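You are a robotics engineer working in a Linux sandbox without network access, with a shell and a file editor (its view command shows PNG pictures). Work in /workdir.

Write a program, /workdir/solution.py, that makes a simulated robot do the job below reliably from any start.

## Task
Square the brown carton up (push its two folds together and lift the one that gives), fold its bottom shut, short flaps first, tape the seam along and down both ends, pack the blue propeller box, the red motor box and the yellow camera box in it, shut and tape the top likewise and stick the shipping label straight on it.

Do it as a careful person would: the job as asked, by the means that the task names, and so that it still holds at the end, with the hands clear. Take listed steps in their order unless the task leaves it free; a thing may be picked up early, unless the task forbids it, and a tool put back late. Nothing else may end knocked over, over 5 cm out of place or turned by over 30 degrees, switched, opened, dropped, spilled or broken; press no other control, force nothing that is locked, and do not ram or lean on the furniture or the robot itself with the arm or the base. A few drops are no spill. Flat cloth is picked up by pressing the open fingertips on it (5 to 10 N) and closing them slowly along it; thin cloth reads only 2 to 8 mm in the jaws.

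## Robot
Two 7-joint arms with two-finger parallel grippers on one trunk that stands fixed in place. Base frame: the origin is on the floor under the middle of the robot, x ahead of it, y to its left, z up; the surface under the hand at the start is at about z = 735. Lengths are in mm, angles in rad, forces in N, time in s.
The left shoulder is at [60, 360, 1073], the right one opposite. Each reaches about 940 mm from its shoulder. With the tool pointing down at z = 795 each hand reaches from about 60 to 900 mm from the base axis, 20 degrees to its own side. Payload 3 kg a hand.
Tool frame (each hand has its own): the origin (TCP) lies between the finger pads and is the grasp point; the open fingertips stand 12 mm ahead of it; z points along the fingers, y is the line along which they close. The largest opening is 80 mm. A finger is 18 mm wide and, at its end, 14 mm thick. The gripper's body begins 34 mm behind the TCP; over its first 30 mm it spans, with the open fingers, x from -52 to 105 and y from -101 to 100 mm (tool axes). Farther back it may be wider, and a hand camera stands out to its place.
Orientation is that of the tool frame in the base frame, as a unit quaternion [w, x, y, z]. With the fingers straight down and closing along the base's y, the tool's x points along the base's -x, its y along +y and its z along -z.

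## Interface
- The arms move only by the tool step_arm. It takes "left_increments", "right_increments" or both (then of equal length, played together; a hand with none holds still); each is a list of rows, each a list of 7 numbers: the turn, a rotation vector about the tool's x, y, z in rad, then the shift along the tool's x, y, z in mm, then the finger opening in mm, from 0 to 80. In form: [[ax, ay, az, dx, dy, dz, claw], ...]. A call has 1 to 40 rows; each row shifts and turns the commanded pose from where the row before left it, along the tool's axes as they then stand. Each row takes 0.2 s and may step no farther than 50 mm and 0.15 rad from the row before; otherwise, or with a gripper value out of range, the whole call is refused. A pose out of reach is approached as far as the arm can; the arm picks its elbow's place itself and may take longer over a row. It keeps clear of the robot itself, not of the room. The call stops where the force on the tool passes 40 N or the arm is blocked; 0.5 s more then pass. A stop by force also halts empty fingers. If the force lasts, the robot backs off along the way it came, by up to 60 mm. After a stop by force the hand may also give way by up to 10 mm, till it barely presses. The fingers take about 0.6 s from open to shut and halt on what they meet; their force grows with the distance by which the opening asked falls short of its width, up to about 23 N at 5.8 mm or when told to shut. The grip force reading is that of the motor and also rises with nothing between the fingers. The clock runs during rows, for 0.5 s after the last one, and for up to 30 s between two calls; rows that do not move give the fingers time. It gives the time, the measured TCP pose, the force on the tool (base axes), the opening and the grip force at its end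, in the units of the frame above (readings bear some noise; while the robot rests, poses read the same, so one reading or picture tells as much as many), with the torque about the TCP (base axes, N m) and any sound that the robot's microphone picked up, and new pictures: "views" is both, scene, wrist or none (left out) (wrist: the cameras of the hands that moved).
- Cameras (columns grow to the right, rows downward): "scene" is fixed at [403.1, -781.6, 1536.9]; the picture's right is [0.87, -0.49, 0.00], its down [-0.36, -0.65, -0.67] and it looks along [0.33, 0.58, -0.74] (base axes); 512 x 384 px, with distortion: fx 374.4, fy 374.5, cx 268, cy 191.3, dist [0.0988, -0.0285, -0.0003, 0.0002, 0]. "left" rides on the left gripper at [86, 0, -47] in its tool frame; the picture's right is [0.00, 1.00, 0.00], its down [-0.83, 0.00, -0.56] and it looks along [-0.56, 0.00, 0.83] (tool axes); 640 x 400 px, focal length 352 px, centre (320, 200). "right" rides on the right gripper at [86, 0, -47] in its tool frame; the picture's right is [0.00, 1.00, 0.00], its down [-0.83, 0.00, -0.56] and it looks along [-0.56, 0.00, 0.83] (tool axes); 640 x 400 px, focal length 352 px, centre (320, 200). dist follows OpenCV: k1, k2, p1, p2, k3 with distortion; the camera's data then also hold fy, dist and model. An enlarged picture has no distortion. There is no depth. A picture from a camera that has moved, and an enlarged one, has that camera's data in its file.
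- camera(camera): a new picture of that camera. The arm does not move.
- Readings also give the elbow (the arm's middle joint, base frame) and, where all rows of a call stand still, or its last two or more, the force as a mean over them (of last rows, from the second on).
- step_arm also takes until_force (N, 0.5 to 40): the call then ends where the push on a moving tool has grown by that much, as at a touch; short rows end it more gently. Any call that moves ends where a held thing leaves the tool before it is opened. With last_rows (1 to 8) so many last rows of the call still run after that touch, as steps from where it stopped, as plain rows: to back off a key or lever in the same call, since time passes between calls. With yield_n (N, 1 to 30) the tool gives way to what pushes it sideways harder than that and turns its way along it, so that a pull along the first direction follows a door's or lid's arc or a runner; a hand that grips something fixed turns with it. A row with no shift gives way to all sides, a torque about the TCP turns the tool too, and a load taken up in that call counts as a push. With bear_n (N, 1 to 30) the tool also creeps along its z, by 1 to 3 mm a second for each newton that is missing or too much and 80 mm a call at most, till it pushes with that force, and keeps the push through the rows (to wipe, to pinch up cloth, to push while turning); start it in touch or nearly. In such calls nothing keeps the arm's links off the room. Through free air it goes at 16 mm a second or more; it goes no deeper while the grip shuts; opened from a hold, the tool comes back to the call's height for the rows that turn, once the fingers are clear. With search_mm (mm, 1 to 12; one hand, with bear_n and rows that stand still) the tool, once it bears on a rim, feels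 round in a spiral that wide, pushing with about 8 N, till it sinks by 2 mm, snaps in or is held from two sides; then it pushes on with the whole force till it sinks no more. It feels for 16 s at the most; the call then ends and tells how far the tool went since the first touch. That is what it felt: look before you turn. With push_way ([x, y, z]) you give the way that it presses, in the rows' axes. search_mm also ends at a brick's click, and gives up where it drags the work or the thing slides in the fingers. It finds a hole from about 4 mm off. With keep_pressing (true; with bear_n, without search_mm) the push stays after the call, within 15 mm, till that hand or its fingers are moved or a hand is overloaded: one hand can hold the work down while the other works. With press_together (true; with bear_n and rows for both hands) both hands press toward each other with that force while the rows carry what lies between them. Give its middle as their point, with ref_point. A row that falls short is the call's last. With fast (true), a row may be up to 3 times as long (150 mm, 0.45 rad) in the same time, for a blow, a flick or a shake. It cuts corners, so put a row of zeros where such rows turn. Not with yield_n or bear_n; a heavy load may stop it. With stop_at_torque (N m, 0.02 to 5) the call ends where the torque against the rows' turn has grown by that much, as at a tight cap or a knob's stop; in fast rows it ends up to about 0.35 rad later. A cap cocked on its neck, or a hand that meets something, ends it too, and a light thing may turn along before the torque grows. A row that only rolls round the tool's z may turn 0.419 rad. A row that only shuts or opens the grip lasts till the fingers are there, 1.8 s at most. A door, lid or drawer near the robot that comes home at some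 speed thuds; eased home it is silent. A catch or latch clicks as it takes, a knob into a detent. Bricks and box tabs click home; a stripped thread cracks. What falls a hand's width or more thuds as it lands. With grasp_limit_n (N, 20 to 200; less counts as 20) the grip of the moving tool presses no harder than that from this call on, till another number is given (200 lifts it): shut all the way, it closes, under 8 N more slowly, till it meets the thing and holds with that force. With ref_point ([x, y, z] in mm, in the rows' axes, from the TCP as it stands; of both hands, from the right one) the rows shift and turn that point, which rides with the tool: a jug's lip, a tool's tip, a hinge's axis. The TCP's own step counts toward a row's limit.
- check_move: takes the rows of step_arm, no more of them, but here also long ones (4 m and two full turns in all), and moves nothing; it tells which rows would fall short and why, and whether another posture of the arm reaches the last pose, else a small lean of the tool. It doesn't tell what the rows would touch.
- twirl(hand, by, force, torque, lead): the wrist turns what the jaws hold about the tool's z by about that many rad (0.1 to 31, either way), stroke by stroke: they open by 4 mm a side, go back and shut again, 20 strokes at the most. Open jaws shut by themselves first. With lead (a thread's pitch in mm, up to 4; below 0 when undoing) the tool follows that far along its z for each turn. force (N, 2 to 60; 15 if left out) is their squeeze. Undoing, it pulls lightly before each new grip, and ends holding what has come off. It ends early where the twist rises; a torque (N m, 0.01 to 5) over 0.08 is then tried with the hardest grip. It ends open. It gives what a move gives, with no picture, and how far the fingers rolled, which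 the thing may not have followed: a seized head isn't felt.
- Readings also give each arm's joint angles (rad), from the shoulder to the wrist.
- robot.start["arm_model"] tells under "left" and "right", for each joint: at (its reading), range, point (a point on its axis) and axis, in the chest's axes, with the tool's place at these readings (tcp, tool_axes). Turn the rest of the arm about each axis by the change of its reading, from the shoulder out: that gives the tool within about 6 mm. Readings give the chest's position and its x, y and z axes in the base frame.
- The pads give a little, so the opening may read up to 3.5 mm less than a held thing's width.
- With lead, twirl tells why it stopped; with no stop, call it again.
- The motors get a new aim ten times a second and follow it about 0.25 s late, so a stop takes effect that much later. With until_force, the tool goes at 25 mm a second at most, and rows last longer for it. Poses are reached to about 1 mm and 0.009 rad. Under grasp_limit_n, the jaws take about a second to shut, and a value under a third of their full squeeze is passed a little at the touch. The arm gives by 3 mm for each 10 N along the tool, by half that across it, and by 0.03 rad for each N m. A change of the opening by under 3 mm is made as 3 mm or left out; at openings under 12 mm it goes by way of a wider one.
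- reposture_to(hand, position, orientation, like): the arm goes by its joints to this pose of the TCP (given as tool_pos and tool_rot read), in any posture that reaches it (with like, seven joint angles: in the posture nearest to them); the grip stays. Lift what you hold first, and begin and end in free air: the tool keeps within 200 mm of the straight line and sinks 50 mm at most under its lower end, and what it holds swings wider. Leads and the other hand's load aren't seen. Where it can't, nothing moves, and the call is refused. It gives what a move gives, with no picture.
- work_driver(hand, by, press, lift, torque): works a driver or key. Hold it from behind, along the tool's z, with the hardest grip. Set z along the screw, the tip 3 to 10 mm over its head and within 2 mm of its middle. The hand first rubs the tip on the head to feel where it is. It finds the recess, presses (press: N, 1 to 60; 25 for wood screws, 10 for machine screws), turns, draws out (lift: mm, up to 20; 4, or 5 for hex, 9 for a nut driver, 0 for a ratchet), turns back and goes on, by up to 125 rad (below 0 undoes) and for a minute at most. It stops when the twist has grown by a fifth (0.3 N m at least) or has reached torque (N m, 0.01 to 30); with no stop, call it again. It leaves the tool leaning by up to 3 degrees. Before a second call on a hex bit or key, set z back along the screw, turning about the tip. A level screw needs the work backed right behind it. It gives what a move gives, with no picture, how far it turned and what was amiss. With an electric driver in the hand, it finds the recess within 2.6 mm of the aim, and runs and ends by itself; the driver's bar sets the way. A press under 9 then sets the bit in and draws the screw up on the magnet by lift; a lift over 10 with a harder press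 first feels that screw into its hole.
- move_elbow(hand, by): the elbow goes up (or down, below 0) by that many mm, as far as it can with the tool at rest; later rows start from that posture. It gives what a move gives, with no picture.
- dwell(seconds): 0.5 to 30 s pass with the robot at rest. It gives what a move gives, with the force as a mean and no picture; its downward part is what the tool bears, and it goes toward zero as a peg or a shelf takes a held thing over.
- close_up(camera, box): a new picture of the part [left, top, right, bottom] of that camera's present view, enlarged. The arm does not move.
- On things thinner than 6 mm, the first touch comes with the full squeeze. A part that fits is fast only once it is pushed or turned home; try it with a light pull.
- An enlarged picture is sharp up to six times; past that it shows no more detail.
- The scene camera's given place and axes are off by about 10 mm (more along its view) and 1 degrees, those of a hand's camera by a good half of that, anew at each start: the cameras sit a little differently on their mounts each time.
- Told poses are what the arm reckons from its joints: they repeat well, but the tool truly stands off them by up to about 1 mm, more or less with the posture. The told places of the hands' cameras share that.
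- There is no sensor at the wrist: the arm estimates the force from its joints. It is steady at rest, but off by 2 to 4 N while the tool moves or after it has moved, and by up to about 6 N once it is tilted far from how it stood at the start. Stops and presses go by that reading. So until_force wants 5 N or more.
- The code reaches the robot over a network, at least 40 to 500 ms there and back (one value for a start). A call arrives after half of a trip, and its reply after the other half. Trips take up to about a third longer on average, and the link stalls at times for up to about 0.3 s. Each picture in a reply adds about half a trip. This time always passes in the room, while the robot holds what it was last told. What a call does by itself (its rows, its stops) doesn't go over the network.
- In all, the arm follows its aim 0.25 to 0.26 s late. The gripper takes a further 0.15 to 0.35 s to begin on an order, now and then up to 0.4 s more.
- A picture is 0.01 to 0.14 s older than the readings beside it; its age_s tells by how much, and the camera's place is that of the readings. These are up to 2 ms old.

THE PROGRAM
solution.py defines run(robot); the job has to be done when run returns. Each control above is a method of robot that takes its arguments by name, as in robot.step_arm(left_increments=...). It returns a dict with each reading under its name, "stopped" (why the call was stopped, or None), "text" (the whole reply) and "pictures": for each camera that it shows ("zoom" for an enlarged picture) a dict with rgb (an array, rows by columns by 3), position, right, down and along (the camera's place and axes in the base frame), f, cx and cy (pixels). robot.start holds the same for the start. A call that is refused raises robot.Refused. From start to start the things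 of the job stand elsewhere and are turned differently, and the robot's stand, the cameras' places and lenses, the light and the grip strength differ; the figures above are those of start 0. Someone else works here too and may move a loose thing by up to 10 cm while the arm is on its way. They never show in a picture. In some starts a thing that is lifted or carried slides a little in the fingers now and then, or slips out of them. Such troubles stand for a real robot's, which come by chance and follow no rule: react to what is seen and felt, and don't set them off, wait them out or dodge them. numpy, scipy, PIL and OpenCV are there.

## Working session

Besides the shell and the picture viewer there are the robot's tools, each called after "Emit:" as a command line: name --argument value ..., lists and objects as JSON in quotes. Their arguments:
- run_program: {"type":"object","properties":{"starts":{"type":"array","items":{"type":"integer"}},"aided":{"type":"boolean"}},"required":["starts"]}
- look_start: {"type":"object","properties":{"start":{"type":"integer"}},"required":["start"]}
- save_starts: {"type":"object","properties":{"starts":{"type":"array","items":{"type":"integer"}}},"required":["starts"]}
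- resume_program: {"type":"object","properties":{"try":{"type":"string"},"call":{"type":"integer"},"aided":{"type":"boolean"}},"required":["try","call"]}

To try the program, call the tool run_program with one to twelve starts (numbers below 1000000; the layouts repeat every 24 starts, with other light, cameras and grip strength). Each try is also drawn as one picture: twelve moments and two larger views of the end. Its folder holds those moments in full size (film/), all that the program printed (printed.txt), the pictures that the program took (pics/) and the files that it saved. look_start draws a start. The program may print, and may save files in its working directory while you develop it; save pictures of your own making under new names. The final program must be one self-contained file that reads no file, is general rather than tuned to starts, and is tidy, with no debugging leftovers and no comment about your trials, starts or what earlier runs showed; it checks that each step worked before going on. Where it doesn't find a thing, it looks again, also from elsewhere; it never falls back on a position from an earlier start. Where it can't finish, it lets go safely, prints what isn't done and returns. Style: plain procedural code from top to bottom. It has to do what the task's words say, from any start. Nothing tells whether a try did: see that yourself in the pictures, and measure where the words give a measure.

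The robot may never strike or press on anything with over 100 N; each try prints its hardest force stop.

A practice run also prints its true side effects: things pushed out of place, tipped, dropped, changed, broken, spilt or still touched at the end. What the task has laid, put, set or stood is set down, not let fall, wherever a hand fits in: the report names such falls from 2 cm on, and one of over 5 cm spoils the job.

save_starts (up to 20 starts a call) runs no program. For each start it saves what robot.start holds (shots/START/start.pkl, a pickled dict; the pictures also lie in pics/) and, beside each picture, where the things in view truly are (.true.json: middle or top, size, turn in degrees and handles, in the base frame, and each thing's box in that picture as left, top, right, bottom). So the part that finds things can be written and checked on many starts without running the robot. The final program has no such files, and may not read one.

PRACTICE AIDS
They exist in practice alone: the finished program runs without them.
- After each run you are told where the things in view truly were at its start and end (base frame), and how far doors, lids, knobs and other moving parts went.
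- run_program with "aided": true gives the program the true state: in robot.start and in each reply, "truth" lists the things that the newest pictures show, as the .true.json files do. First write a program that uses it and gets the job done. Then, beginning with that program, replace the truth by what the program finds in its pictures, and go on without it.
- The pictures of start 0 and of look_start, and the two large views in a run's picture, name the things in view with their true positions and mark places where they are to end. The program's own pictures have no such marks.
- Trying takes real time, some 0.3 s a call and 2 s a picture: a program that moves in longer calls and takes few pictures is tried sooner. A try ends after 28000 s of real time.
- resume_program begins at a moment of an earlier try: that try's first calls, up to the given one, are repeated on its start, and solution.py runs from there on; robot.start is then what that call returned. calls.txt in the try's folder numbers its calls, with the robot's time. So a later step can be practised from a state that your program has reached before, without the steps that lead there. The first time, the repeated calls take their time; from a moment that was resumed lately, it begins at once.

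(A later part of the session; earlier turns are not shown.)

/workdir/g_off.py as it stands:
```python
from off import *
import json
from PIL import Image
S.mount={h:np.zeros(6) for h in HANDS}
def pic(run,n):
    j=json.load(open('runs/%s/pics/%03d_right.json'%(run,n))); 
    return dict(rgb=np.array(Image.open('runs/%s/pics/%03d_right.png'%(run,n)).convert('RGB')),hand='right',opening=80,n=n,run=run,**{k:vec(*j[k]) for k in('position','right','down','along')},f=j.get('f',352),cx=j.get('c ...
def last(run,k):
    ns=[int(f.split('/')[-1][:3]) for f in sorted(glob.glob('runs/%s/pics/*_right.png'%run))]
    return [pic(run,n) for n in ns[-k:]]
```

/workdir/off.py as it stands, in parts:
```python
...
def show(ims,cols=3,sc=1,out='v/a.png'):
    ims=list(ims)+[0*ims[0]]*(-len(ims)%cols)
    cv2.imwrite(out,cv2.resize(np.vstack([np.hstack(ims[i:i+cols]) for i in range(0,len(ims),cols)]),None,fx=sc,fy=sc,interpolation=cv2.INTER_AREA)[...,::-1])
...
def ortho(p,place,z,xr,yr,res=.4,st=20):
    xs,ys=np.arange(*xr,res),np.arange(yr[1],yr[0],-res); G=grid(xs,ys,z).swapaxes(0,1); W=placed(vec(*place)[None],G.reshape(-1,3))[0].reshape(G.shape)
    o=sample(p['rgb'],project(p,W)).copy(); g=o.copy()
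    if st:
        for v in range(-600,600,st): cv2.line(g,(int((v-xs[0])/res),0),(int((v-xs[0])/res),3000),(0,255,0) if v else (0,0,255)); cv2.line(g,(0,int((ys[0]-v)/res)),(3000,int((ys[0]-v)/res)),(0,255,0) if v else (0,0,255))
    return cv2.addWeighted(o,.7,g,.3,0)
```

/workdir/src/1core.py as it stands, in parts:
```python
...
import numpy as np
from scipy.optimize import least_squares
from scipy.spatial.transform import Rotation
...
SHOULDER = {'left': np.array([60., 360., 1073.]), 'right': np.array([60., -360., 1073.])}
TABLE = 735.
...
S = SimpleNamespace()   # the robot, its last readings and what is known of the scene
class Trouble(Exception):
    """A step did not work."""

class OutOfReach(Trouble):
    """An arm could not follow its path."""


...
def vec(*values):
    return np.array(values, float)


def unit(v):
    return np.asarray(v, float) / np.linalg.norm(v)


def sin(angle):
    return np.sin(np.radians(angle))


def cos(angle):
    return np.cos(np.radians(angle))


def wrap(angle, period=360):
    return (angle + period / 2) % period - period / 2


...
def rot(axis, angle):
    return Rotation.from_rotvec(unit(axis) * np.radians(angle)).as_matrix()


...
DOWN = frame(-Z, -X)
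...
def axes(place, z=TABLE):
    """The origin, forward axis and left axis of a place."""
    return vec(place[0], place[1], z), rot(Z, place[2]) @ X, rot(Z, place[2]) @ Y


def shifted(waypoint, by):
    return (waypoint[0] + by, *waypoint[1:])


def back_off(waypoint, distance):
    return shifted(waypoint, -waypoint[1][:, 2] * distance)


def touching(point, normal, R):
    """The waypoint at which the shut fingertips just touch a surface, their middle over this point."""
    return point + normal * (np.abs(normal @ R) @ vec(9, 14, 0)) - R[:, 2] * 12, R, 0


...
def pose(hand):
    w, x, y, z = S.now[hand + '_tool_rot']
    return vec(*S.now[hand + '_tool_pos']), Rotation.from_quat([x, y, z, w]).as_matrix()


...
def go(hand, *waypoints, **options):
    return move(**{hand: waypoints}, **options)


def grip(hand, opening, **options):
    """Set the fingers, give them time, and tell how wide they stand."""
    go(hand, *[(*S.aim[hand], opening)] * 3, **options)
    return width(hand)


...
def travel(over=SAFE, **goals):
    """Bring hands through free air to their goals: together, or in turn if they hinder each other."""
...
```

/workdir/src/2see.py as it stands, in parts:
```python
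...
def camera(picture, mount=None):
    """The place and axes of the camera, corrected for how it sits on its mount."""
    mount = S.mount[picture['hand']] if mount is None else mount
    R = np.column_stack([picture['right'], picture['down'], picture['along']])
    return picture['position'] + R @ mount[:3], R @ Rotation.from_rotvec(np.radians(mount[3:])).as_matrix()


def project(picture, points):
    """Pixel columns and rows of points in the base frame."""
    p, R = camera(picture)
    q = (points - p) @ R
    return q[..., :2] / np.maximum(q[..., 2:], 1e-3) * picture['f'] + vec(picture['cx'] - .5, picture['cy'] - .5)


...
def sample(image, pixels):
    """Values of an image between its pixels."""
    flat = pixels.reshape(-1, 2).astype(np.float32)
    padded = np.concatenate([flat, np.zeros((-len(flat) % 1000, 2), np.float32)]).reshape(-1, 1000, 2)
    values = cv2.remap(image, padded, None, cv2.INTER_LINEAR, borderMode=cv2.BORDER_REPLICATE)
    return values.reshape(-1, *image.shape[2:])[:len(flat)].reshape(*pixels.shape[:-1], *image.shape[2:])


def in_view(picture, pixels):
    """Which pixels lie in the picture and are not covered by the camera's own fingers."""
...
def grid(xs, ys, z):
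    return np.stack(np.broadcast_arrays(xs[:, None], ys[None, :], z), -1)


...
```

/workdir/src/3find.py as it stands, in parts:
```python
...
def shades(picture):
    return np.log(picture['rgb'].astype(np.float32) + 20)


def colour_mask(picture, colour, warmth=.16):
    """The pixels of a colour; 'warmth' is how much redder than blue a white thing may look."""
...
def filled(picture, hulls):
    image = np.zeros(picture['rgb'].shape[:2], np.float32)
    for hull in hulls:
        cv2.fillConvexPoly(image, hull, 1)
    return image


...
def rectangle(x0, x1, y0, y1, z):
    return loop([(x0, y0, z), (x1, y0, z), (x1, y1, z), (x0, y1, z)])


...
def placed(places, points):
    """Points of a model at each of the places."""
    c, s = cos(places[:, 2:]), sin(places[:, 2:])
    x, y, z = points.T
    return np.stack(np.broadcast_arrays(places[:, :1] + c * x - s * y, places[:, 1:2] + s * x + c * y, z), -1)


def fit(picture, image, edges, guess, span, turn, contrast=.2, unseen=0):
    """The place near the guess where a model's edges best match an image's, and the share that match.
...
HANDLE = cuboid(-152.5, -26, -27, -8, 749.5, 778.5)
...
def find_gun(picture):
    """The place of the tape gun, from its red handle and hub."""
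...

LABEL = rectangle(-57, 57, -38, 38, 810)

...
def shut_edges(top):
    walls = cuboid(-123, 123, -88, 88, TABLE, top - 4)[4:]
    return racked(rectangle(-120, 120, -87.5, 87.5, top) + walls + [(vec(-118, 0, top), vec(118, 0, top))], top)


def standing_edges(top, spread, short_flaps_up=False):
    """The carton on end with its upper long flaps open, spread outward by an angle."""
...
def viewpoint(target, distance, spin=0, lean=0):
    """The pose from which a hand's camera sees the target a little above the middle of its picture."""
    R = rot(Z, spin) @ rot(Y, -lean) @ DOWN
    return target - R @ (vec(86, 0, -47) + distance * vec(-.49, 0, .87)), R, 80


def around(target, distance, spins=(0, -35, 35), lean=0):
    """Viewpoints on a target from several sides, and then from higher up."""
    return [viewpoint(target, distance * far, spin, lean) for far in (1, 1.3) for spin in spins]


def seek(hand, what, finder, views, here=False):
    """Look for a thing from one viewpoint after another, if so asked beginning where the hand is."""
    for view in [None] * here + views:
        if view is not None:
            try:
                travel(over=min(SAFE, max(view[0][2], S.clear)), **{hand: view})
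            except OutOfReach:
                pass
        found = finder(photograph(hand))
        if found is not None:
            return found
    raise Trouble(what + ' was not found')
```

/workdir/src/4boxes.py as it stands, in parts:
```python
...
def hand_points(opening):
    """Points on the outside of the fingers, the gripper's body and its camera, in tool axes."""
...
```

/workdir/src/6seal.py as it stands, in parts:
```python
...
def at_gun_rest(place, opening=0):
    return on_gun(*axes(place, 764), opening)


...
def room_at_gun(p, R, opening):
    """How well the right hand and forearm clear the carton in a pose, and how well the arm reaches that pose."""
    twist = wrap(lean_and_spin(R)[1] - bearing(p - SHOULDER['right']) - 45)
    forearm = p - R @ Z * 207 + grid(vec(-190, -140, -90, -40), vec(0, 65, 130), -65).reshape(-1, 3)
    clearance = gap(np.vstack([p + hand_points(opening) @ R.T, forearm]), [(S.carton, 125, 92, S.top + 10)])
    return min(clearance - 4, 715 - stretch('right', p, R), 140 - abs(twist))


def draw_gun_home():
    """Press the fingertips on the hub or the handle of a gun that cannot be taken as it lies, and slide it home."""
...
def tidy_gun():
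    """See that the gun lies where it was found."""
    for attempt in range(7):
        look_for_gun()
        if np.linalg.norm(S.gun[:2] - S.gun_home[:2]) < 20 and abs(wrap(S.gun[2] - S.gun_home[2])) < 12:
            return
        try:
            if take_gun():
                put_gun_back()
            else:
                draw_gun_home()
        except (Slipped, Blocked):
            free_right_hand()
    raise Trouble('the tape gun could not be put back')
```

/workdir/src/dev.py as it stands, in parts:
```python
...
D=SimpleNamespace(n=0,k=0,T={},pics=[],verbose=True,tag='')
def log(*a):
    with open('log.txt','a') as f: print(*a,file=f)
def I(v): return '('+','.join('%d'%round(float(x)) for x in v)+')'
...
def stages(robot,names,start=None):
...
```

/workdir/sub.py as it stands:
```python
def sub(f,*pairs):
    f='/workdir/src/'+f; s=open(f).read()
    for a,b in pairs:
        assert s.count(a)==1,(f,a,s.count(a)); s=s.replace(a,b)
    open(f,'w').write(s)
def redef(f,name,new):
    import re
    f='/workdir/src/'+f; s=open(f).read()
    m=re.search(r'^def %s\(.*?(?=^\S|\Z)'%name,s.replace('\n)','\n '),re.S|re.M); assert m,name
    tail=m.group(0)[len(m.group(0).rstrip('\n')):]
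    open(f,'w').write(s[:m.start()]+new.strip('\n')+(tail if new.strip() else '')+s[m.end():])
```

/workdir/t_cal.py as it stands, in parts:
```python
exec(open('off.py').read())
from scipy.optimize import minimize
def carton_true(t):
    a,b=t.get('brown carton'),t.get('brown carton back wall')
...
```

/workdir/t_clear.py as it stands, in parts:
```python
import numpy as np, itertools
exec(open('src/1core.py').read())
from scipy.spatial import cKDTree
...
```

```bash
cd /workdir && cat > g2.py <<'E'
from g_off import *
p=pic('124_start118',175); q=pic('124_start118',171)
a=ortho(p,(860,-250,0),793,(-120,120),(-150,150),.4); b=ortho(q,(860,-250,0),793,(-120,120),(-150,150),.4)
p=pic('122_start101',167)
c=ortho(p,(860,-250,0),793,(-120,120),(-150,150),.4)
show([a,b,c],3,.85)
E
python3 g2.py; ls shots | head -3
```

```text
0
1
10
```

View /workdir/v/a.png

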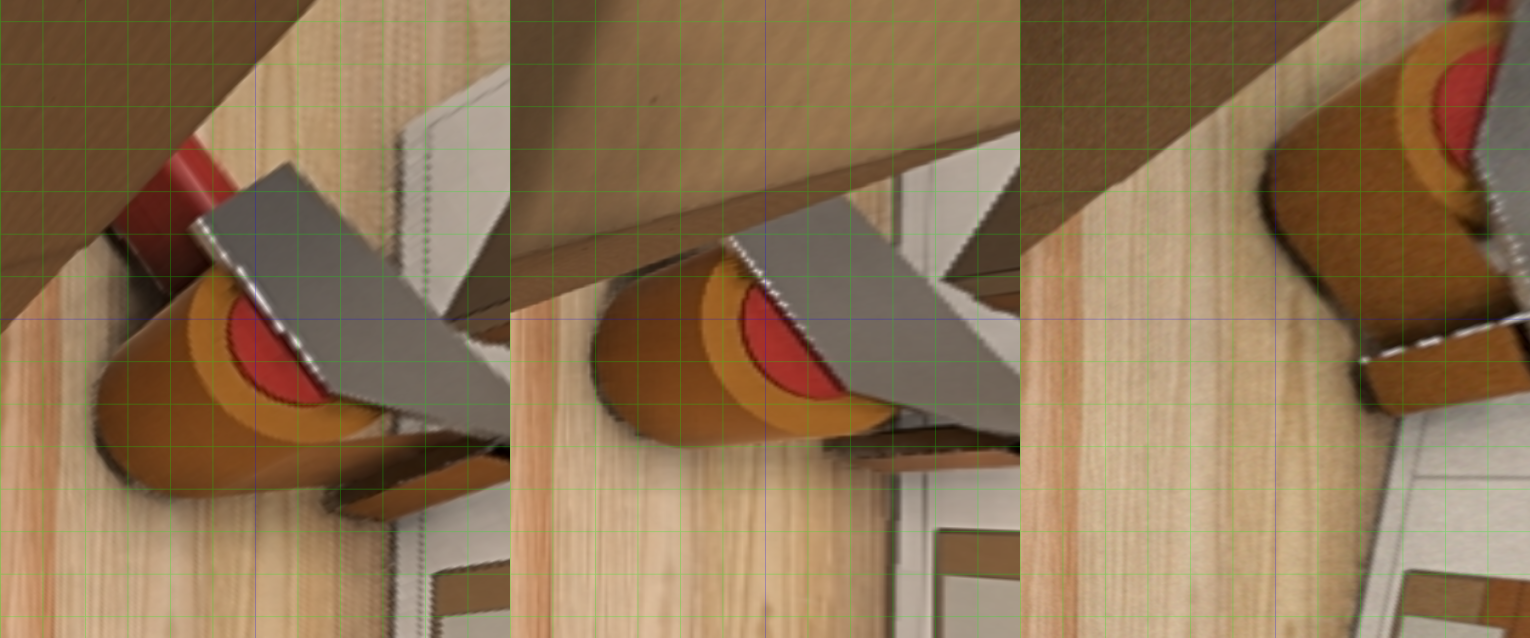

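```bash
cd /workdir && cat > g_find.py <<'E'
def drum(u, w, radius, *faces):
    return np.array([(u + radius * cos(a), w + radius * sin(a), s) for a in range(0, 360, 30) for s in faces])


# The gun's convex parts from its plate to its hub, each with its colour: 1 is red, 2 is tape and 3 is metal.
GUN = [(np.array([(-35, 15, -27), (66, 21, -27), (150, -45, -27), (145, -58, -27), (-30, -38, -27)]), 3),
       (drum(35, 10, 36, -25), 1), (np.array([edge[0] for edge in HANDLE]) - Z * 764, 1),
       (np.vstack([drum(141.5, -50.5, 12, -24, 24), drum(35, -42, 1, -24, 24)]), 2),
       (drum(35, 10, 53.5, -24, 24), 2), (drum(35, 10, 36, 26), 1)]
# The ways that it can lie: how it is turned from lying hub up, and how high its middle is.
LIES = {'hub up': (np.eye(3), 764), 'plate up': (rot(X, 180), 762),
        'on its roll': (rot(Y, -21.6) @ rot(X, -90), 784), 'on its roller': (rot(Y, -7) @ rot(X, 90), 780)}


def gun_frame(place, lie):
    return vec(*place[:2], LIES[lie][1]), rot(Z, place[2]) @ LIES[lie][0]


def gun_colours(picture):
    """Which pixels are red (1), which are tape (2), and which are hidden by the carton or the fingers (3)."""
    red, _, blue = cv2.split(cv2.GaussianBlur(shades(picture), (0, 0), 1))
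    colours = np.where(colour_mask(picture, 'red'), 1, 2 * (red - blue > np.median(red - blue) + .42))
    corners = placed(S.carton[None], np.array([edge[1] for edge in standing_edges(S.top, -30) + shut_edges(S.top)]))[0]
    carton = filled(picture, [cv2.convexHull(project(picture, corners).clip(-1e4, 1e4).astype(np.int32))])
    seen = in_view(picture, np.dstack(np.indices(carton.shape)[::-1])) & (cv2.dilate(carton, np.ones((15, 15))) == 0)
    return np.where(seen, colours, 3).astype(np.uint8)


def find_fallen_gun(pictures):
    """The place of the gun and the way that it lies, from how its colours agree with several pictures."""
    views = [(picture, gun_colours(picture)) for picture in pictures]
    spots = grid(np.arange(S.edge, S.edge + 520, 6.), np.arange(-900, 150, 6.), 775)
    votes = sum(sample(np.float32([-1, 1, 1, 0])[colours], project(picture, spots)) for picture, colours in views)
    roll = spots.reshape(-1, 3)[cv2.GaussianBlur(votes, (0, 0), 5).argmax()]
    gains = np.array([[0, 0, 0, 0], [-2, 2, -2, 0], [-1, -1, 1, 0], [0, -2, -1, 0]])    # expected by seen colour

    def agreement(place, lie):
        middle, R = gun_frame(place, lie)
        total = 0
        for picture, colours in views:
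            expected = np.zeros_like(colours[::2, ::2])
            for part, colour in GUN if (picture['position'] - middle) @ R[:, 2] > 0 else GUN[::-1]:
                pixels = project(picture, middle + part @ R.T).clip(-1e4, 1e4) / 2
                cv2.fillConvexPoly(expected, cv2.convexHull(pixels.round().astype(np.int32)), colour)
            total += gains[expected[expected > 0], colours[::2, ::2][expected > 0]].sum()
        return total

    results = []
    for lie in LIES:
        guesses = [vec(*(roll - gun_frame((0, 0, yaw), lie)[1] @ vec(35, 10, 0))[:2], yaw) for yaw in range(0, 360, 15)]
        for place in sorted(guesses, key=lambda place: -agreement(place, lie))[:2]:
            for step in (12, 12, 8, 6, 4, 3, 2, 1):
                for way in np.diag([step, step, step / 2]):
                    place = max((place, place + way, place - way), key=lambda place: agreement(place, lie))
            results.append((agreement(place, lie), place, lie))
    return sorted(results, key=lambda r: -r[0]), views, roll
E
cat > g3.py <<'E'
from g_off import *
exec(open('g_find.py').read())
def cart(run):
    ns=last(run,12)
    for p in ns:
        for e in (standing_edges(S.top,-42),shut_edges(S.top)):
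            r=fit(p,shades(p),e,vec(630,-150,16),40,14)
            yield r[1]*(camera(p)[0][2]>1150),r[0]
ims=[]
for run in('124_start118','122_start101','125_start130'):
    S.top=924; S.edge=500
    ns=sorted(int(f.split('/')[-1][:3]) for f in glob.glob('runs/%s/pics/*_right.png'%run))
    p=pic(run,ns[-12]); S.carton=max((fit(p,shades(p),e,vec(630,-150,16),40,14) for e in(standing_edges(S.top,-42),shut_edges(S.top))),key=lambda r:r[1])[0]
    P=last(run,9); t=time.time(); res,views,roll=find_fallen_gun(P); print(run,S.carton,roll,round(time.time()-t,1))
    for r in res: print('  ',r)
    m,R=gun_frame(*res[0][1:])
    for p,c in [views[k] for k in(0,2,5,6)]:
        im=p['rgb'].copy(); im[c==1]=(255,0,0); im[c==2]=(255,200,0); im[c==3]//=3
        for part,col in GUN: cv2.polylines(im,[cv2.convexHull(project(p,m+part@R.T).round().astype(np.int32))],True,(0,255,255),1)
        ims.append(im)
show(ims,4,.62)
E
python3 g3.py
```

```text
124_start118 [ 617.14 -193.84   13.54] [ 866. -270.  775.] 2.3
   (np.int64(4017), array([ 881.32, -217.18,  310.  ]), 'plate up')
   (np.int64(3716), array([ 876.69, -219.84,  318.5 ]), 'plate up')
   (np.int64(-999), array([ 919.22, -227.28,  205.  ]), 'hub up')
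   (np.int64(-1074), array([ 918.31, -224.84,  206.  ]), 'hub up')
   (np.int64(-1756), array([ 899.37, -238.89,  212.  ]), 'on its roll')
   (np.int64(-1825), array([ 900.61, -229.39,  213.  ]), 'on its roll')
   (np.int64(-3560), array([ 942.03, -210.24,  214.5 ]), 'on its roller')
   (np.int64(-4389), array([ 946.38, -260.32,  195.5 ]), 'on its roller')
122_start101 [ 629.82 -154.2    14.94] [ 944. -186.  775.] 2.4
   (np.int64(-89), array([ 993.68, -118.18,  233.5 ]), 'hub up')
   (np.int64(-444), array([ 958.32, -116.18,  329.5 ]), 'plate up')
   (np.int64(-544), array([ 952.69, -120.84,  338.5 ]), 'plate up')
   (np.int64(-1076), array([ 975.61, -128.39,  230.5 ]), 'on its roll')
   (np.int64(-1376), array([1011. , -140. ,  185.5]), 'hub up')
   (np.int64(-1581), array([ 985.37, -140.89,  205.  ]), 'on its roll')
   (np.int64(-2083), array([1014.38, -143.32,  207.  ]), 'on its roller')
   (np.int64(-2209), array([ 995.03, -145.24,  210.  ]), 'on its roller')
125_start130 [ 608.04 -131.52   25.53] [ 572. -312.  775.] 2.6
   (np.int64(-3797), array([ 570.99, -309.38,  168.  ]), 'on its roll')
   (np.int64(-3870), array([ 574.22, -312.  ,  171.  ]), 'on its roll')
   (np.int64(-9892), array([ 542.84, -278.69,  254.  ]), 'hub up')
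   (np.int64(-9945), array([ 570.48, -303.  ,   -1.  ]), 'on its roller')
   (np.int64(-10006), array([ 547.4, -281.6,  253.5]), 'hub up')
   (np.int64(-10465), array([ 575.62, -293.32,  345.  ]), 'on its roller')
   (np.int64(-15736), array([ 566.72, -292.78,  257.5 ]), 'plate up')
   (np.int64(-15760), array([ 564., -292.,  261.]), 'plate up')
```

View /workdir/v/a.png

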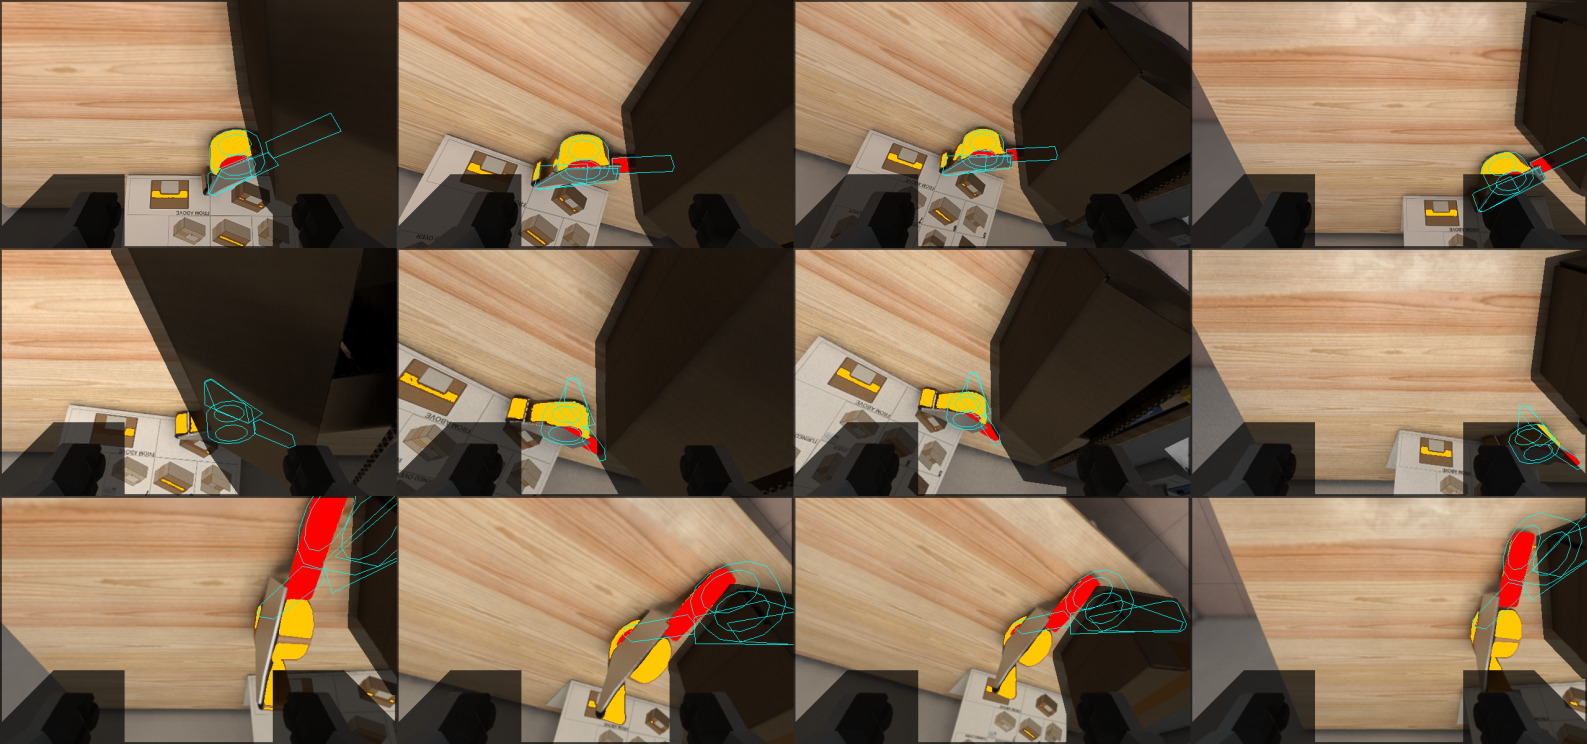

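```bash
cd /workdir && sed -i 's/np.float32(\[-1, 1, 1, 0\])/np.float32([-1, 0, 1, 0])/' g_find.py && python3 g3.py | grep -A4 start
```

```text
124_start118 [ 617.14 -193.84   13.54] [ 860. -276.  775.] 3.0
   (np.int64(3711), array([ 876.32, -220.18,  318.5 ]), 'plate up')
   (np.int64(2981), array([ 871.69, -223.84,  330.  ]), 'plate up')
   (np.int64(-1029), array([ 917.31, -227.84,  206.  ]), 'hub up')
   (np.int64(-1104), array([ 920.22, -230.28,  200.  ]), 'hub up')
--
122_start101 [ 629.82 -154.2    14.94] [ 944. -192.  775.] 1.7
   (np.int64(-89), array([ 993.68, -118.18,  233.5 ]), 'hub up')
   (np.int64(-444), array([ 958.32, -116.18,  329.5 ]), 'plate up')
   (np.int64(-577), array([ 953.69, -123.84,  340.  ]), 'plate up')
   (np.int64(-1116), array([ 977.61, -132.39,  233.  ]), 'on its roll')
--
125_start130 [ 608.04 -131.52   25.53] [ 500. -120.  775.] 1.8
   (np.int64(3358), array([ 506.38, -182.99,  106.5 ]), 'on its roll')
   (np.int64(3299), array([ 512.68, -181.38,  105.5 ]), 'on its roller')
   (np.int64(2443), array([ 526., -178.,   93.]), 'hub up')
   (np.int64(0), array([ 547.31, -128.84,  150.  ]), 'hub up')
```

View /workdir/v/a.png

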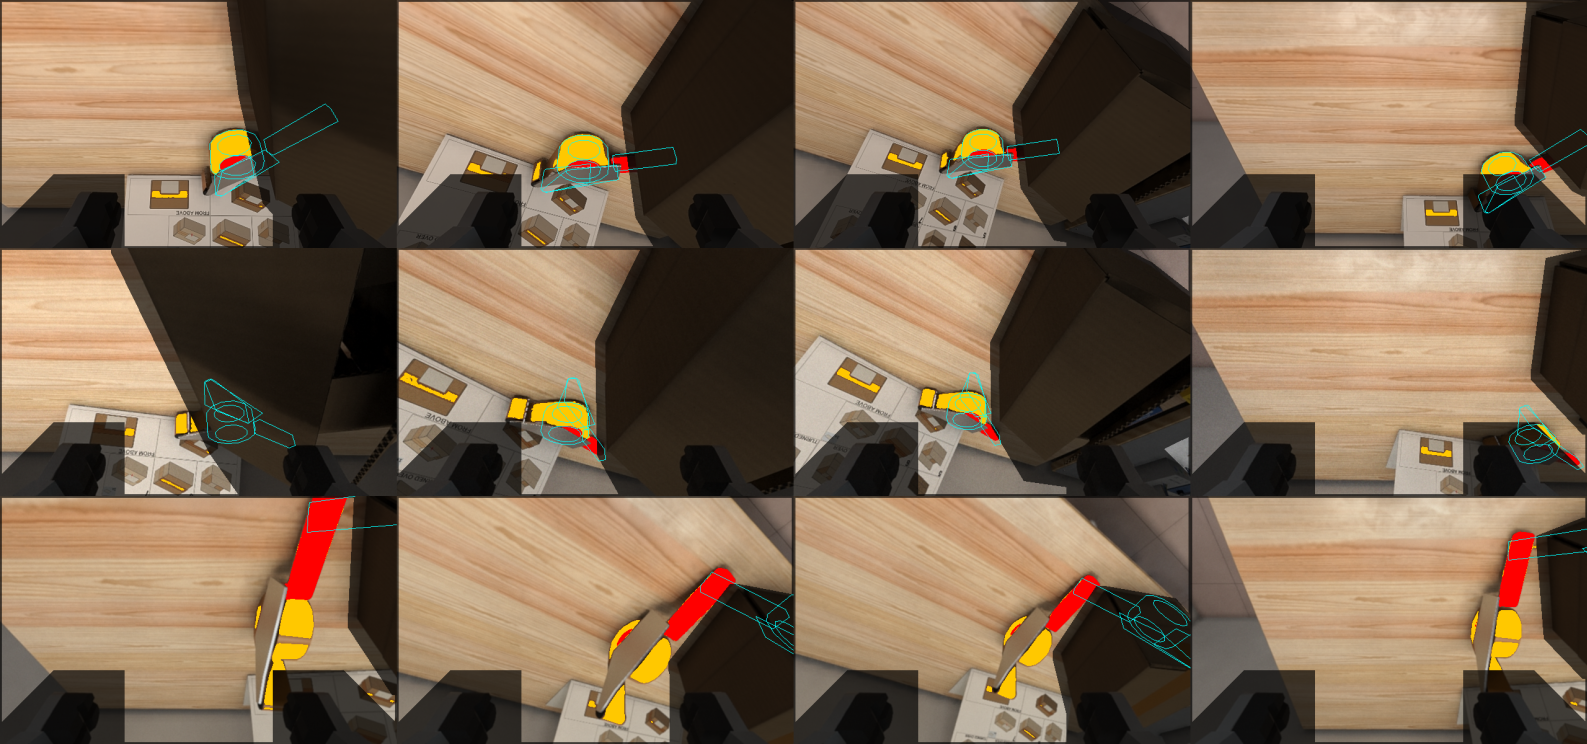

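```bash
cd /workdir && python3 - <<'E'
s=open('g_find.py').read()
a=s.index('def find_fallen_gun')
s=s[:a]+'''def find_fallen_gun(pictures):
    """The place of the gun and the way that it lies, from how its colours agree with several pictures."""
    views = [(picture, gun_colours(picture)) for picture in pictures]
    spots = grid(np.arange(S.edge, S.edge + 520, 6.), np.arange(-900, 150, 6.), 775)
    votes = sum(sample(np.float32([-.5, 1, 1, 0])[colours], project(picture, spots)) for picture, colours in views)
    spot = spots.reshape(-1, 3)[cv2.GaussianBlur(votes, (0, 0), 3).argmax()]
    costs = np.array([[0, 0, 0, 0], [2, -2, 2, 0], [1, 1, -1, 0], [0, 2, 1, 0]])    # by expected and seen colour

    def misfit(place, lie):
        middle, R = gun_frame(place, lie)
        total = 0
        for picture, colours in views:
            expected = np.zeros_like(colours[::2, ::2])
            for part, colour in GUN if (picture['position'] - middle) @ R[:, 2] > 0 else GUN[::-1]:
                pixels = project(picture, middle + part @ R.T).clip(-1e4, 1e4) / 2
                cv2.fillConvexPoly(expected, cv2.convexHull(pixels.round().astype(np.int32)), colour)
            total += costs[expected[expected > 0], colours[::2, ::2][expected > 0]].sum()
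        return total

    results = []
    for lie in LIES:
        for part in (vec(35, 10, 0), vec(-90, -17, 0)):     # the spot is either the roll or the handle
            guesses = [vec(*(spot - rot(Z, yaw) @ LIES[lie][0] @ part)[:2], yaw) for yaw in range(0, 360, 15)]
            guess = min(guesses, key=lambda place: misfit(place, lie))
            simplex = guess + np.vstack([np.zeros(3), np.diag([25, 25, 12])])
            best = minimize(misfit, guess, (lie,), 'Nelder-Mead', options=dict(initial_simplex=simplex, maxfev=120))
            results.append((best.fun, best.x, lie))
    return sorted(results, key=lambda r: r[0]), views, spot
'''
open('g_find.py','w').write('from scipy.optimize import minimize\n'+s)
E
python3 g3.py | grep -A4 start
```

```text
124_start118 [ 617.14 -193.84   13.54] [ 860. -270.  775.] 2.7
   (np.float64(-3989.0), array([ 880.52, -219.27,  310.02]), 'plate up')
   (np.float64(-512.0), array([ 735.14, -123.34,  168.78]), 'on its roll')
   (np.float64(-414.0), array([ 739.19, -157.49,  187.57]), 'on its roller')
   (np.float64(0.0), array([667.2 , -33.56, 201.02]), 'hub up')
--
122_start101 [ 629.82 -154.2    14.94] [ 938. -186.  775.] 4.2
   (np.float64(0.0), array([701.57, -89.45, 195.53]), 'on its roll')
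   (np.float64(0.0), array([720.38, -71.75, 197.  ]), 'on its roller')
   (np.float64(97.0), array([ 993.82, -118.03,  233.49]), 'hub up')
   (np.float64(444.0), array([ 957.74, -117.  ,  327.23]), 'plate up')
--
125_start130 [ 608.04 -131.52   25.53] [ 602. -318.  775.] 2.8
   (np.float64(-20848.0), array([ 669.58, -327.66,   -7.55]), 'on its roll')
   (np.float64(-8901.0), array([ 676.34, -319.24,   -5.65]), 'on its roller')
   (np.float64(-8633.0), array([ 675.49, -314.02,   -2.79]), 'on its roller')
   (np.float64(-5808.0), array([ 498.48, -275.67,  169.12]), 'plate up')
```

View /workdir/v/a.png

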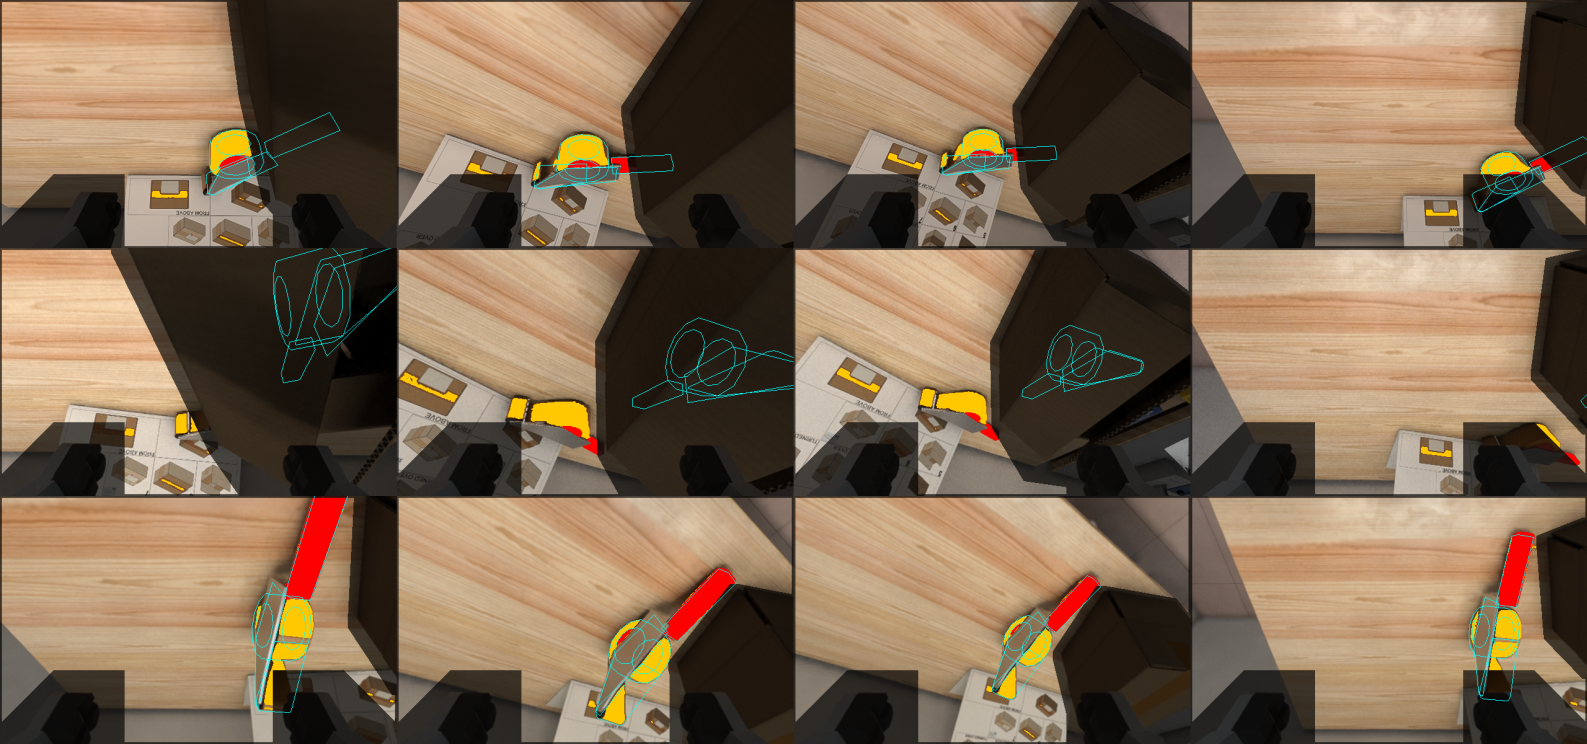

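```bash
cd /workdir && grep -n "look_for_gun\|find_gun\|draw_gun_home\|S.gun\b" src/[1-9]*.py | cut -c1-150; cat sub.py; cat build.sh
```

```text
src/3find.py:167:def find_gun(picture):
src/3find.py:185:    place = fit(picture, patch, HANDLE + HUB, S.gun, 10, 4, unseen=.3)[0]
src/3find.py:186:    return overlap(picture, patch, place, HANDLE, HUB) > .7 and np.linalg.norm(place[:2] - S.gun[:2]) < 9
src/4boxes.py:32:    S.gun = first('right', 'the tape gun', find_gun, -560)
src/4boxes.py:33:    roll = placed(S.gun[None], vec(35, 10, 0)[None])[0, 0]
src/6seal.py:93:def look_for_gun():
src/6seal.py:95:    views = around(vec(*S.gun[:2], 780) - X * 40, 330, lean=12)
src/6seal.py:97:    S.gun = seek('right', 'the tape gun', find_gun, views)
src/6seal.py:108:def draw_gun_home():
src/6seal.py:111:        place = S.gun + vec(*S.gun_home[:2] - S.gun[:2], np.clip(wrap(S.gun_home[2] - S.gun[2]), -70, 70)) * share
src/6seal.py:133:        if room_at_gun(*at_gun_rest(S.gun, 80)) < 0:
src/6seal.py:135:        travel(over=900, right=shifted(at_gun_rest(S.gun, 80), Z * 75))
src/6seal.py:138:                go('right', shifted(at_gun_rest(S.gun, 60), Z * 40))
src/6seal.py:139:                if not go('right', at_gun_rest(S.gun, 60), step=12, until_force=12) and 18 < grip('right', 0) < 26:
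src/6seal.py:140:                    go('right', shifted(at_gun_rest(S.gun), Z * 45), step=15)
src/6seal.py:144:            look_for_gun()
src/6seal.py:146:        look_for_gun()
src/6seal.py:151:    S.gun = S.gun_home
src/6seal.py:152:    place = at_gun_rest(S.gun)
src/6seal.py:209:        return vec(place[0] - S.edge - 100, S.edge + 200 - place[0], place[1] - S.gun[1] - 290,
src/6seal.py:258:    S.gun = vec(*(pose('right')[0] - pose('right')[1] @ X * 40)[:2], S.gun[2])
src/6seal.py:267:        look_for_gun()
src/6seal.py:269:            nearer = np.clip(stretch('right', *at_gun_rest(S.gun)[:2]) - 703, 0, 35)
src/6seal.py:270:            S.gun_home = S.gun + unit((SHOULDER['right'] - S.gun) * (1, 1, 0)) * nearer
src/6seal.py:276:                draw_gun_home()
src/6seal.py:292:        look_for_gun()
src/6seal.py:293:        if np.linalg.norm(S.gun[:2] - S.gun_home[:2]) < 20 and abs(wrap(S.gun[2] - S.gun_home[2])) < 12:
src/6seal.py:299:                draw_gun_home()
src/8label.py:23:        return min(gap(hand, [(place, 125, 90, TOP)]), gap(points, [feeder(), (S.gun, 155, 65, 793)]))
def sub(f,*pairs):
    f='/workdir/src/'+f; s=open(f).read()
    for a,b in pairs:
        assert s.count(a)==1,(f,a,s.count(a)); s=s.replace(a,b)
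    open(f,'w').write(s)
def redef(f,name,new):
    import re
    f='/workdir/src/'+f; s=open(f).read()
    m=re.search(r'^def %s\(.*?(?=^\S|\Z)'%name,s.replace('\n)','\n '),re.S|re.M); assert m,name
    tail=m.group(0)[len(m.group(0).rstrip('\n')):]
    open(f,'w').write(s[:m.start()]+new.strip('\n')+(tail if new.strip() else '')+s[m.end():])
#!/bin/bash
# build.sh [devrun.py]: final = src/[1-9]*.py ; dev = final + dev.py + run override on stdin
cd /workdir; cat src/[1-9]*.py > solution.py
if [ "$1" = dev ]; then cat src/dev.py - >> solution.py; fi
python3 -m py_compile solution.py
```

```bash
cd /workdir && cp -r src src_124 && cat > e1.py <<'E'
from sub import *
sub('1core.py',('from scipy.optimize import least_squares','from scipy.optimize import least_squares, minimize'))
sub('3find.py',('''LABEL = rectangle(-57, 57''','''def drum(u, w, radius, *faces):
    return np.array([(u + radius * cos(a), w + radius * sin(a), s) for a in range(0, 360, 30) for s in faces])


# The gun's convex parts from its plate to its hub, each with its colour: 1 is red, 2 is tape and 3 is metal.
GUN = [(np.array([(-35, 15, -27), (66, 21, -27), (150, -45, -27), (145, -58, -27), (-30, -38, -27)]), 3),
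       (drum(35, 10, 36, -25), 1), (np.array([edge[0] for edge in HANDLE]) - Z * 764, 1),
       (np.vstack([drum(141.5, -50.5, 12, -24, 24), drum(35, -42, 1, -24, 24)]), 2),
       (drum(35, 10, 53.5, -24, 24), 2), (drum(35, 10, 36, 26), 1)]
# The ways that the gun can lie: how it is turned from lying hub up, and how high its middle is.
LIES = {'hub up': (np.eye(3), 764), 'plate up': (rot(X, 180), 762),
        'on its roll': (rot(Y, -21.6) @ rot(X, -90), 784), 'on its roller': (rot(Y, -7) @ rot(X, 90), 780)}


def gun_points(place, lie, points):
    """Where points of the gun are when it lies at a place."""
    turn, height = LIES[lie]
    return vec(*place[:2], height) + points @ (rot(Z, place[2]) @ turn).T


def gun_colours(picture):
    """Which pixels are red (1), which are tape (2), and which are hidden by the carton or the fingers (3)."""
    red, _, blue = cv2.split(cv2.GaussianBlur(shades(picture), (0, 0), 1))
    colours = np.where(colour_mask(picture, 'red'), 1, 2 * (red - blue > np.median(red - blue) + .42))
    corners = placed(S.carton[None], np.array([edge[1] for edge in standing_edges(S.top, -30) + shut_edges(S.top)]))[0]
    carton = filled(picture, [cv2.convexHull(project(picture, corners).clip(-1e4, 1e4).astype(np.int32))])
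    seen = in_view(picture, np.dstack(np.indices(carton.shape)[::-1])) & (cv2.dilate(carton, np.ones((15, 15))) == 0)
    return np.where(seen, colours, 3).astype(np.uint8)


def find_fallen_gun(pictures):
    """The place of the gun and the way that it lies, from how its colours agree with several pictures."""
    views = [(picture, gun_colours(picture)) for picture in pictures]
    spots = grid(np.arange(S.edge, S.edge + 520, 6.), np.arange(-900, 150, 6.), 775)
    votes = sum(sample(np.float32([-.5, 1, 1, 0])[colours], project(picture, spots)) for picture, colours in views)
    spot = spots.reshape(-1, 3)[cv2.GaussianBlur(votes, (0, 0), 3).argmax()]
    costs = np.array([[0, 0, 0, 0], [2, -2, 2, 0], [1, 1, -1, 0], [0, 2, 1, 0]])    # by expected and by seen colour

    def misfit(place, lie):
        parts = [(gun_points(place, lie, part), colour) for part, colour in GUN]
        middle, hub = gun_points(place, lie, np.array([0 * Z, Z]))
        total = 0
        for picture, colours in views:
            expected = np.zeros_like(colours[::2, ::2])
            for part, colour in parts if (picture['position'] - middle) @ (hub - middle) > 0 else parts[::-1]:
                pixels = project(picture, part).clip(-1e4, 1e4) / 2
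                cv2.fillConvexPoly(expected, cv2.convexHull(pixels.round().astype(np.int32)), colour)
            total += costs[expected[expected > 0], colours[::2, ::2][expected > 0]].sum()
        return total

    results = []
    for lie in LIES:
        for part in (vec(35, 10, 0), vec(-90, -17, 0)):     # the spot is either the roll or the handle
            guesses = [vec(*(spot - gun_points((0, 0, yaw), lie, part))[:2], yaw) for yaw in range(-180, 180, 15)]
            guess = min(guesses, key=lambda place: misfit(place, lie))
            simplex = guess + np.vstack([np.zeros(3), np.diag([25, 25, 12])])
            best = minimize(misfit, guess, (lie,), 'Nelder-Mead', options=dict(initial_simplex=simplex, maxfev=120))
            results.append((best.fun, best.x, lie))
    cost, place, lie = min(results, key=lambda result: result[0])
    if cost > -1200:
        raise Trouble('the tape gun was not found')
    return place, lie


LABEL = rectangle(-57, 57'''))
redef('6seal.py','look_for_gun','''
def look_for_gun():
    """Look where the gun was last, and then over the right of the table; it may have fallen over."""
    def finder(picture):
        pictures.append(picture)
        return find_gun(picture)

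    pictures, views = [], around(vec(*S.gun[:2], 780) - X * 40, 330, lean=12)
    views += [viewpoint(vec(S.edge + 200, y, TABLE), 480, spin) for y, spin in ((-550, 0), (-350, 60), (-750, -45))]
    try:
        S.gun, S.lie = seek('right', 'the tape gun', finder, views), 'hub up'
    except NotFound:
        S.gun, S.lie = find_fallen_gun(pictures)
''')
sub('1core.py',('''class OutOfReach(Trouble):''','''class NotFound(Trouble):
    """A thing could not be seen."""


class OutOfReach(Trouble):'''))
sub('3find.py',("raise Trouble(what + ' was not found')","raise NotFound(what + ' was not found')"),("raise Trouble('the tape gun was not found')","raise NotFound('the tape gun was not found')"))
redef('6seal.py','draw_gun_home','''
def draw_gun(goal):
    """Press the fingertips on the gun's roll or handle and slide it to a place, first sideways to clear the carton."""
    def pressing(share, spot, opening, spin, lean):
        turn = np.clip(wrap(goal[2] - S.gun[2]), -70, 70)
        place = S.gun + vec(*goal[:2] - S.gun[:2], turn) * share ** vec(2.5, 1, 2)
        point = placed(place[None], spot[None])[0, 0]
        outward = np.cross(Z, unit((point - SHOULDER['right']) * (1, 1, 0)))
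        return *touching(point, Z, rot(outward, -lean) @ rot(Z, spin + place[2]) @ DOWN)[:2], opening

    holds = [(vec(35, 10, 792), 40, spin) for spin in range(0, 360, 15) if S.lie in ('hub up', 'plate up')]
    holds += [(gun_points((0, 0, 0), S.lie, vec(-80, -17.5, 0)) + Z * 16.5, 30, spin) for spin in (-90, 90)]
    ways = [[pressing(share, *hold, lean) for share in np.linspace(0, 1, 7)] for lean in (0, 15, 27) for hold in holds]
    way = max(ways, key=lambda way: min(room_at_gun(*way[0]), 0) * 9 + min(20, *(room_at_gun(*stop) for stop in way)))
    if room_at_gun(*way[0]) < -3:
        raise Trouble('the tape gun is out of reach')
    travel(over=S.top + 80, right=shifted(way[0], Z * 30))
    go('right', way[0], step=6)
    go('right', *way[:1] * 4, *way, step=8, bear_n=14)
    S.aim['right'] = pose('right')
    go('right', shifted(S.aim['right'], Z * 40))


def on_fallen_gun(opening):
    return gun_points(S.gun, S.lie, vec(-55, -17.5, 0)), at_gun_rest(S.gun)[1], opening


def roll_gun(place):
    """Take a fallen gun by its handle, roll it toward hub up as far as the hand can, and set it down at a place."""
    angle = {'plate up': 78, 'on its roll': 40, 'on its roller': -40}[S.lie]
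    R = rot(axes(place)[1], angle) @ at_gun_rest(place)[1]
    lowest = at_gun_rest(place)[0] * (1, 1, 0) + Z * (TABLE + 6 - min(hand_points(80) @ R[2])), R, 0
    travel(over=900, right=shifted(on_fallen_gun(70), Z * 60))
    if not go('right', on_fallen_gun(70), step=12, until_force=12) and 18 < grip('right', 0) < 36:
        go('right', shifted(on_fallen_gun(0), Z * 60), step=15)
        travel(over=890, right=shifted(lowest, Z * 60))
        go('right', lowest, step=5, until_force=8)
        S.gun = place
    grip('right', 80)
    go('right', back_off(S.aim['right'], 45), shifted(back_off(S.aim['right'], 60), Z * 90), step=12)


def shift_gun():
    """Bring a gun that cannot be taken as it lies a step nearer to lying hub up in its place."""
    open_place = vec(S.edge + 190, S.carton[1] - 340, -45)
    if S.lie == 'hub up':
        draw_gun(S.gun_home)
    elif room_at_gun(*on_fallen_gun(70)) < 0:
        draw_gun(open_place)
    else:
        roll_gun(open_place)
''')
sub('6seal.py',("        if room_at_gun(*at_gun_rest(S.gun, 80)) < 0:","        if S.lie != 'hub up' or room_at_gun(*at_gun_rest(S.gun, 80)) < 0:"),
("                draw_gun_home()\n                continue","                shift_gun()\n                continue"),
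("""    for attempt in range(7):
        look_for_gun()
        if np.linalg.norm(S.gun[:2] - S.gun_home[:2]) < 20 and abs(wrap(S.gun[2] - S.gun_home[2])) < 12:
            return
""","""    for attempt in range(10):
        look_for_gun()
        way = S.gun_home - S.gun
        if S.lie == 'hub up' and np.linalg.norm(way[:2]) < 20 and abs(wrap(way[2])) < 12:
            return
"""),
("""                draw_gun_home()
        except (Slipped, Blocked):""","""                shift_gun()
        except (Slipped, Blocked, OutOfReach):"""))
E
python3 e1.py && cat >> src/dev.py <<'E'
_lfg=look_for_gun
def look_for_gun():
    v=D.verbose; D.verbose=False; n=len(D.pics)
    try: _lfg()
    finally:
        D.verbose=v; t=None
        for *_,T in D.pics[n:]: t={x['name']:x for x in T or []}.get('red tape gun',t)
        log('   GUN n%d'%(len(D.pics)-n),I(S.gun),getattr(S,'lie',''),'true',t and (I(t['centre']),t['yaw'],t['tilt']))
E
./build.sh dev <<'E'
def run(robot):
    D.verbose=False
    def loud(): D.verbose=True
    stages(robot,['survey','clear_the_table','square_carton','fold_bottom',loud,'tape_bottom'])
E
```

```text
(no output)
```

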